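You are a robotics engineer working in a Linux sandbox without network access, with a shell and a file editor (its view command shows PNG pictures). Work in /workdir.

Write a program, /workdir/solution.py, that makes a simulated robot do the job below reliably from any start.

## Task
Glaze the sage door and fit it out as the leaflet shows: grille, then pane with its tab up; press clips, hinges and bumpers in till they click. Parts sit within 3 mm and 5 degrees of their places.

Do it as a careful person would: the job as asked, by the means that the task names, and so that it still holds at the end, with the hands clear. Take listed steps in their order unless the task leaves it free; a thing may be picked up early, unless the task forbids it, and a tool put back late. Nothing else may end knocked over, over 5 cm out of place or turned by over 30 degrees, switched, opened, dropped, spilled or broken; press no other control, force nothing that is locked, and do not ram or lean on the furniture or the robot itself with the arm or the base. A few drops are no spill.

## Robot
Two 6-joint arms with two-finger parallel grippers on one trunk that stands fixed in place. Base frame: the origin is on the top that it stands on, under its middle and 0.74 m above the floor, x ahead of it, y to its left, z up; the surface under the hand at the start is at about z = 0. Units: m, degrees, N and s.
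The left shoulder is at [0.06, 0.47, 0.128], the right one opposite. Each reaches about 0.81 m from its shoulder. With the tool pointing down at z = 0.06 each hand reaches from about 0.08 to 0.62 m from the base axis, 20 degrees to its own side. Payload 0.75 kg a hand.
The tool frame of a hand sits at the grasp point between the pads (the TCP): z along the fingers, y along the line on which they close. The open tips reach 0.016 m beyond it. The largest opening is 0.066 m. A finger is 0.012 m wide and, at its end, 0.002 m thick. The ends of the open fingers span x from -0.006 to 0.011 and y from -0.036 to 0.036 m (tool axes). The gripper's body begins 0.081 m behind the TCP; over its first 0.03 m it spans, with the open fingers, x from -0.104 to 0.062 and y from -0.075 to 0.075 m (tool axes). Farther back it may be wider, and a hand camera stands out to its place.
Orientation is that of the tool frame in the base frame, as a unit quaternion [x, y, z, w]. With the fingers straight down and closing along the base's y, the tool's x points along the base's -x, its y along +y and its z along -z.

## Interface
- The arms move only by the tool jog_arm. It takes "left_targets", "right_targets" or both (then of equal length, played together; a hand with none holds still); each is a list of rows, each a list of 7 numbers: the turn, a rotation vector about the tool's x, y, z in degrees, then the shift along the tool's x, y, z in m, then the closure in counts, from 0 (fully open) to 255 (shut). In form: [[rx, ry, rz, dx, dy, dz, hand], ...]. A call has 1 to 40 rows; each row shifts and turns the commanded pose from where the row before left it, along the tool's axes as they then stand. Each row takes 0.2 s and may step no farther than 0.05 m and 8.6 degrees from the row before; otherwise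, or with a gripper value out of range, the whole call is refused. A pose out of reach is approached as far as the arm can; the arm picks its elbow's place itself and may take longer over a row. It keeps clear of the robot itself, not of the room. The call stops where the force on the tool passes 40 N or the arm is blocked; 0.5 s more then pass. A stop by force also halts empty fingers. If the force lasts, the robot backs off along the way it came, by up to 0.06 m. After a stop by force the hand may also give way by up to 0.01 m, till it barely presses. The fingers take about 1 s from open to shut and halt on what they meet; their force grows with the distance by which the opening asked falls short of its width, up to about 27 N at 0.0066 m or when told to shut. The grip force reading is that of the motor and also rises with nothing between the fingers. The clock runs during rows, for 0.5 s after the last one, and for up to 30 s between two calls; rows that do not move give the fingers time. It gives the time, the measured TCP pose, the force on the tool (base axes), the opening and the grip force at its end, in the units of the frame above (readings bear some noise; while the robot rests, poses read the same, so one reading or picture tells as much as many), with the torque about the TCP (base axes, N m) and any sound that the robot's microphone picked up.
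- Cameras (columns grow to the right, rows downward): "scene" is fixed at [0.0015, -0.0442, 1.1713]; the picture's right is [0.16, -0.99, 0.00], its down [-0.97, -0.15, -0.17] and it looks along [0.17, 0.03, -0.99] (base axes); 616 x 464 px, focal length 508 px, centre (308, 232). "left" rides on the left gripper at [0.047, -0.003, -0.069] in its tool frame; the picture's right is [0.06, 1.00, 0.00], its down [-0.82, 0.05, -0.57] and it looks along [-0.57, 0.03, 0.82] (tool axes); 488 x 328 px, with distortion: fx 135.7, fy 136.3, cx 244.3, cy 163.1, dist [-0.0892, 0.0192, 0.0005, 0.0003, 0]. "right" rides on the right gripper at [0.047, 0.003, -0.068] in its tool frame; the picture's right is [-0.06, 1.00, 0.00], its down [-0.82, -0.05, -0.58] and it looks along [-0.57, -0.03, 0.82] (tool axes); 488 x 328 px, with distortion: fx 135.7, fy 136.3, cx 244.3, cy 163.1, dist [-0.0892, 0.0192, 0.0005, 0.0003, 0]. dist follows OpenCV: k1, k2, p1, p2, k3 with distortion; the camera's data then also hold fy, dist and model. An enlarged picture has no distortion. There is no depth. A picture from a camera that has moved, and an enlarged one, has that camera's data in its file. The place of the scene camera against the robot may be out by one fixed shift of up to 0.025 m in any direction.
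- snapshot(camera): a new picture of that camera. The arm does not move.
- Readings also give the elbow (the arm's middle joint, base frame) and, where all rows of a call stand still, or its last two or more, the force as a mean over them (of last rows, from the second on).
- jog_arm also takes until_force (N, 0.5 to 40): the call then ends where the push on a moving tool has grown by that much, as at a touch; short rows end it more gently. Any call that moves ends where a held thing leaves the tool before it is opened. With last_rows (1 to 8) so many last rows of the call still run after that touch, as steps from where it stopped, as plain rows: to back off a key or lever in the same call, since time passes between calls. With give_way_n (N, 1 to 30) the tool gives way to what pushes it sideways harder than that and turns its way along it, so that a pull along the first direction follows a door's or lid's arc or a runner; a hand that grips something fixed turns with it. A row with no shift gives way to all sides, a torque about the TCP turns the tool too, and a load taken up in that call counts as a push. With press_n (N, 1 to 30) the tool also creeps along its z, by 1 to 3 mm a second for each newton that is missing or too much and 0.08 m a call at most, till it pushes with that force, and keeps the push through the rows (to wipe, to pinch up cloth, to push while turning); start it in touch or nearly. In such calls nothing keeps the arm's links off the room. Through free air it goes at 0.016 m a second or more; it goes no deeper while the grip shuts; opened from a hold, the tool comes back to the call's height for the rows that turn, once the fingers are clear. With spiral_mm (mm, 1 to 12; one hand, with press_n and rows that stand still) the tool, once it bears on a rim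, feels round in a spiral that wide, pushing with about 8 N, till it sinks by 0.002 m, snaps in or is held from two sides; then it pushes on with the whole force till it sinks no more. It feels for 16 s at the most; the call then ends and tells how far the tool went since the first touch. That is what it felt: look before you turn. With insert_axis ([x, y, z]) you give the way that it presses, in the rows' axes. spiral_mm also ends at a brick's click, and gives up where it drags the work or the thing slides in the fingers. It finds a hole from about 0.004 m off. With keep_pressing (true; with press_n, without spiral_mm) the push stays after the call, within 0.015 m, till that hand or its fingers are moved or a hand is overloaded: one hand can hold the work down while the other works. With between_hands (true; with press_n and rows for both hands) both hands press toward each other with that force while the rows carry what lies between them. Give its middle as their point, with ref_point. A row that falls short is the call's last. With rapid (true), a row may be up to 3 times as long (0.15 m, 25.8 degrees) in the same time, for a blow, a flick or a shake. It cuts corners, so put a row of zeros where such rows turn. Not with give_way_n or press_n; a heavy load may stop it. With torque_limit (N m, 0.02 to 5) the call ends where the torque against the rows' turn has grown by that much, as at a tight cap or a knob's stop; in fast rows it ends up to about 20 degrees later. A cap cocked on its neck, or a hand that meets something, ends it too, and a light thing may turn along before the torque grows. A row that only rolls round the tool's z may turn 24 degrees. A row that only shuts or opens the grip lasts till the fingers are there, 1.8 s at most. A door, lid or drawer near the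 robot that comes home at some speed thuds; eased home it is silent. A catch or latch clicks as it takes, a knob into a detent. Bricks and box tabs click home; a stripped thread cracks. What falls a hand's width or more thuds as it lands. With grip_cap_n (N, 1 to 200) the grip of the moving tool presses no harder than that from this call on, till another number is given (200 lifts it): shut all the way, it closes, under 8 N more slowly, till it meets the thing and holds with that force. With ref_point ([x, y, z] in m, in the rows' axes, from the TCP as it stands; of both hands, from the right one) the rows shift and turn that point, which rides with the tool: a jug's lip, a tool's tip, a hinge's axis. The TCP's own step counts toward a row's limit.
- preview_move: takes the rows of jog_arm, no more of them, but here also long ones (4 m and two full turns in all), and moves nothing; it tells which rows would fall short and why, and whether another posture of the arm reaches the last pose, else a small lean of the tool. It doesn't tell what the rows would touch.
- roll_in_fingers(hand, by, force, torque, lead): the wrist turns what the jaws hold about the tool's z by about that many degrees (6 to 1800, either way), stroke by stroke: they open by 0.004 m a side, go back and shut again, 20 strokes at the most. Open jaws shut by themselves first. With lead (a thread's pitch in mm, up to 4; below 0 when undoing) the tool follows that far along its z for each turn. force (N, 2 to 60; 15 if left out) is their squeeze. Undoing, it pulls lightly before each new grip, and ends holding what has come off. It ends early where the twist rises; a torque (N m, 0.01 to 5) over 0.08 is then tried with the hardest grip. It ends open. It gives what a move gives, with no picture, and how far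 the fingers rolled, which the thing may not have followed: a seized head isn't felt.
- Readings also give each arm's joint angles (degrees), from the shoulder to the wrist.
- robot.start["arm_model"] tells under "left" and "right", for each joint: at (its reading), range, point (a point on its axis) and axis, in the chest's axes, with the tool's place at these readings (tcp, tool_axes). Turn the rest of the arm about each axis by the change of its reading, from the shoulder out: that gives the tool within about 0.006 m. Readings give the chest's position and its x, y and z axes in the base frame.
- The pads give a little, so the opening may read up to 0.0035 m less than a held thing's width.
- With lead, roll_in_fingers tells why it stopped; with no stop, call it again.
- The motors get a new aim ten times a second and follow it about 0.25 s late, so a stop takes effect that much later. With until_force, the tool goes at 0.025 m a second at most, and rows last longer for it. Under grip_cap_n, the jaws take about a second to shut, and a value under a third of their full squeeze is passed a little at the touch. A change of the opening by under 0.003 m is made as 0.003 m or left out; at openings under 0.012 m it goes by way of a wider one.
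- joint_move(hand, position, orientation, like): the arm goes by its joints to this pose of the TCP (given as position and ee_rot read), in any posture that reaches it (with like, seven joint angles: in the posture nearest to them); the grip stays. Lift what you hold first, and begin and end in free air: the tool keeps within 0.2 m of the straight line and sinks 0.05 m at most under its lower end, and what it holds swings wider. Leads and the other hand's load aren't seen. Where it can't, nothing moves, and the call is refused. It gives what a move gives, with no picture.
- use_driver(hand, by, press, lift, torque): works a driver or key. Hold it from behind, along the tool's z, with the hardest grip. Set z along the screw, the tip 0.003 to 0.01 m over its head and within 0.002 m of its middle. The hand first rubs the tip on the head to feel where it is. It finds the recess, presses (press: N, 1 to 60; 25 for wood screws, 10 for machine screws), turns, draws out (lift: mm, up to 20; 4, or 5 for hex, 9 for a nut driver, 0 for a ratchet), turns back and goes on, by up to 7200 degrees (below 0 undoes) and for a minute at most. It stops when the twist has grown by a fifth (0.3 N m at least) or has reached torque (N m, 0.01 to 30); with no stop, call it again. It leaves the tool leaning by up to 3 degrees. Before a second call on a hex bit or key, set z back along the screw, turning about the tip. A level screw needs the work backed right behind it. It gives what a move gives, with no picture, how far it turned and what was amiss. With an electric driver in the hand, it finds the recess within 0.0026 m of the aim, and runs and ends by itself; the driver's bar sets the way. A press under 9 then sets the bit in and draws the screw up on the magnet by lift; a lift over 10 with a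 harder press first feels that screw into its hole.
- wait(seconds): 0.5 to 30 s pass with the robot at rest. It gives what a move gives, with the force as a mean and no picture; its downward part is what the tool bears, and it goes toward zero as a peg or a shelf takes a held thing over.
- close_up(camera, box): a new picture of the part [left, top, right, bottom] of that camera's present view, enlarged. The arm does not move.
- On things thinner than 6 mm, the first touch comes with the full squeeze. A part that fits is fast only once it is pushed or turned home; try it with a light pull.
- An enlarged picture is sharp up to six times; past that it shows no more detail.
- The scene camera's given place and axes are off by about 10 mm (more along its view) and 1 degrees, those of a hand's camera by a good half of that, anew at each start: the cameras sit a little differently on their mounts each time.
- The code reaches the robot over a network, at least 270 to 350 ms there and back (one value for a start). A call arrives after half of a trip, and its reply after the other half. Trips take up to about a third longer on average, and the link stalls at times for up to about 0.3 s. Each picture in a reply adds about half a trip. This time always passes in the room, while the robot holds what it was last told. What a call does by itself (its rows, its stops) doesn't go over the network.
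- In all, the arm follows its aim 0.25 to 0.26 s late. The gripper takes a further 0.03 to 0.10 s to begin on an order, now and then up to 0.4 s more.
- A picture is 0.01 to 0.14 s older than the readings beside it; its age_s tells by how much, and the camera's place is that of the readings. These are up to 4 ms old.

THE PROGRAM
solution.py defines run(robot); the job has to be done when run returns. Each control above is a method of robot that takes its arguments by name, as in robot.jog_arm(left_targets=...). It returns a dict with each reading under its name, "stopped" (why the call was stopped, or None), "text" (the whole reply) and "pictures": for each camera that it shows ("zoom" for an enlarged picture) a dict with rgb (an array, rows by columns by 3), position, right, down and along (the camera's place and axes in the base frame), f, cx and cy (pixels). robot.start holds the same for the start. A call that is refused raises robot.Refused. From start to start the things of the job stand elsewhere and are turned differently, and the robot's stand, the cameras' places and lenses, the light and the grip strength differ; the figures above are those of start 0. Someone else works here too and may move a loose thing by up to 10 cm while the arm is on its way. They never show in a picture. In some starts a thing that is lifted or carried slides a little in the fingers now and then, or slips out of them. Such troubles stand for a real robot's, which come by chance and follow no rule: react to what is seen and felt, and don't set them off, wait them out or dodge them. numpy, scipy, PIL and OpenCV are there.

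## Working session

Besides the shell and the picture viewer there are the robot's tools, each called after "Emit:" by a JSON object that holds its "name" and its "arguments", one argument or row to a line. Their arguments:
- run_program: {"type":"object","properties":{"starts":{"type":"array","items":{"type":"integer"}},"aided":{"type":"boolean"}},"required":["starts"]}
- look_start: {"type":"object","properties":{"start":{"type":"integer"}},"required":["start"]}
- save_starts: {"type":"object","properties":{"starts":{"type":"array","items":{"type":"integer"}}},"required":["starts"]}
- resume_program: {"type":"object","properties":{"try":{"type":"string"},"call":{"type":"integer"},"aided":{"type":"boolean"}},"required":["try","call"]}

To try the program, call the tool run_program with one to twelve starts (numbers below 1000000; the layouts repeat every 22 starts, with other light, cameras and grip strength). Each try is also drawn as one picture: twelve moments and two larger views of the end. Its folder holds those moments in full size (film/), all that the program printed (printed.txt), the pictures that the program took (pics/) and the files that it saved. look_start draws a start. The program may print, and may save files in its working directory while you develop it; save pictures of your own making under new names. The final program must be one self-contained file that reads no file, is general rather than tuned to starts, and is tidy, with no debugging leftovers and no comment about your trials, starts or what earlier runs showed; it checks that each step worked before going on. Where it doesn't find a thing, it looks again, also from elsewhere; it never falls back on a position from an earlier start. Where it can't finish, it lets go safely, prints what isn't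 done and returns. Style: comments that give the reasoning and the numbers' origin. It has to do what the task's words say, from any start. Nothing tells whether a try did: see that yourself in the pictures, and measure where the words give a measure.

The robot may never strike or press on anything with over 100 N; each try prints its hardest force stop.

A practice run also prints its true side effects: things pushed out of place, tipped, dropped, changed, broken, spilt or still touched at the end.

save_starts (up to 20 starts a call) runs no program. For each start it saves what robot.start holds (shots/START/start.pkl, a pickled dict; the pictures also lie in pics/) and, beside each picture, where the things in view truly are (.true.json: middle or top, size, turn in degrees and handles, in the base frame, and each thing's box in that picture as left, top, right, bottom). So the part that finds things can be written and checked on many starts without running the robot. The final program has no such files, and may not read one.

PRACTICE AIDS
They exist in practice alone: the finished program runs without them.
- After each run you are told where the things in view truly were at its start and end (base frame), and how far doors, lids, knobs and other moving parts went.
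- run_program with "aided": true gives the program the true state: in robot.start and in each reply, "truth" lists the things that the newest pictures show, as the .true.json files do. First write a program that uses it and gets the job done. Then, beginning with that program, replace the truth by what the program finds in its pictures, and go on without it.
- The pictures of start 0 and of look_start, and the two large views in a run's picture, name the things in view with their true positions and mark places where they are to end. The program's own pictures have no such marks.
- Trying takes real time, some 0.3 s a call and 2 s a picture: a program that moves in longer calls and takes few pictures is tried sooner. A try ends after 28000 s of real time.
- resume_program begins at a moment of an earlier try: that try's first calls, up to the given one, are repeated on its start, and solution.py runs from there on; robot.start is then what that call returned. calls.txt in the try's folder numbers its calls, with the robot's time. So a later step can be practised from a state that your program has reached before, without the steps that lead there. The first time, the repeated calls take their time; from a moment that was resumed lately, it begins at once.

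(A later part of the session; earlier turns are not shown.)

View /workdir/tmp/a.png

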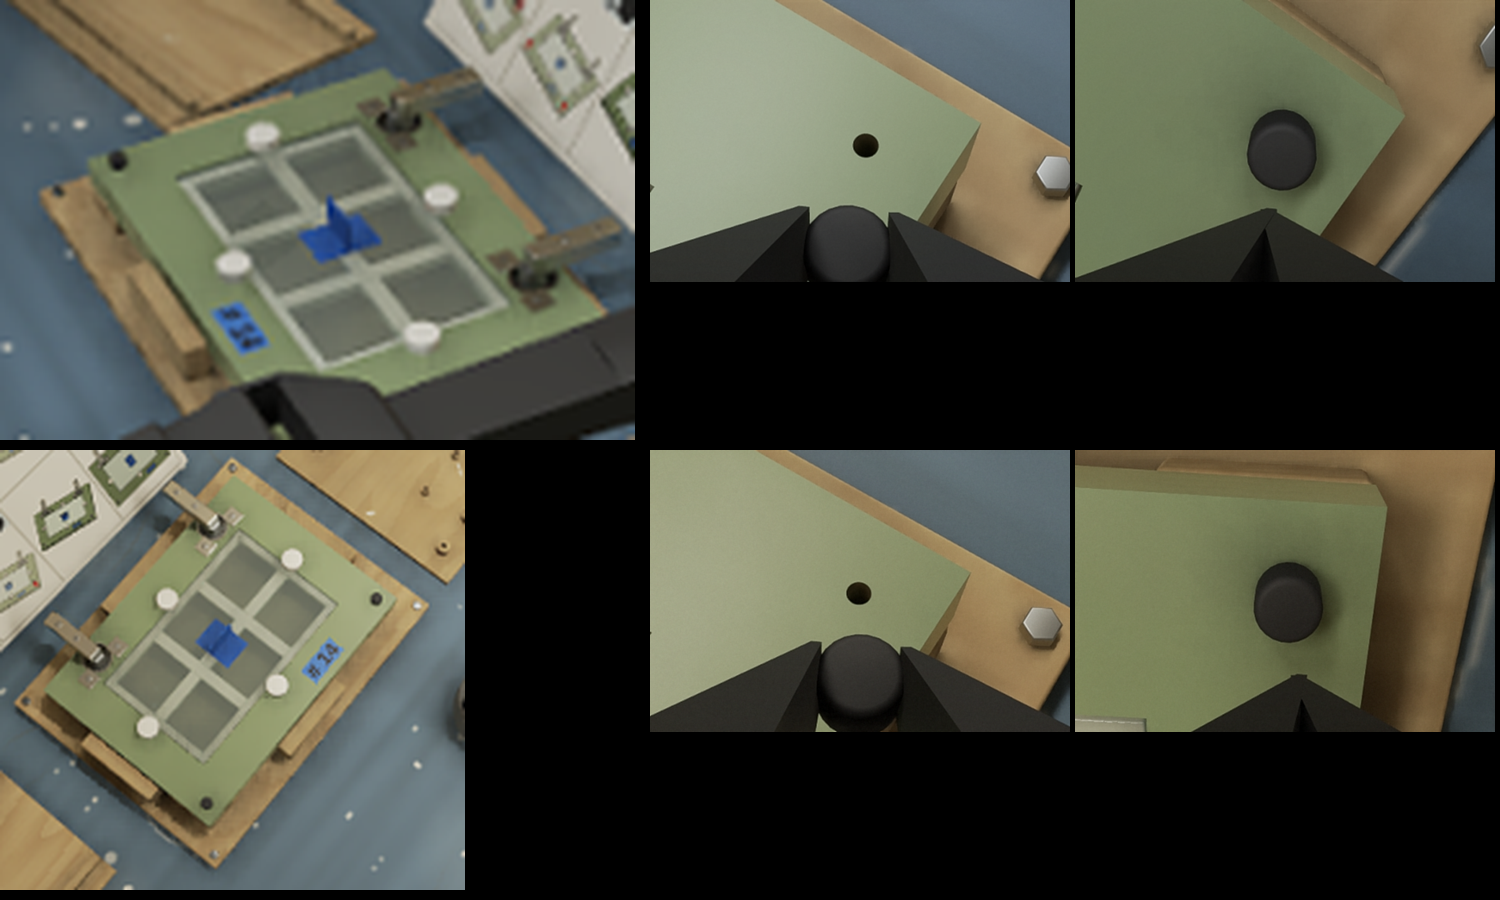

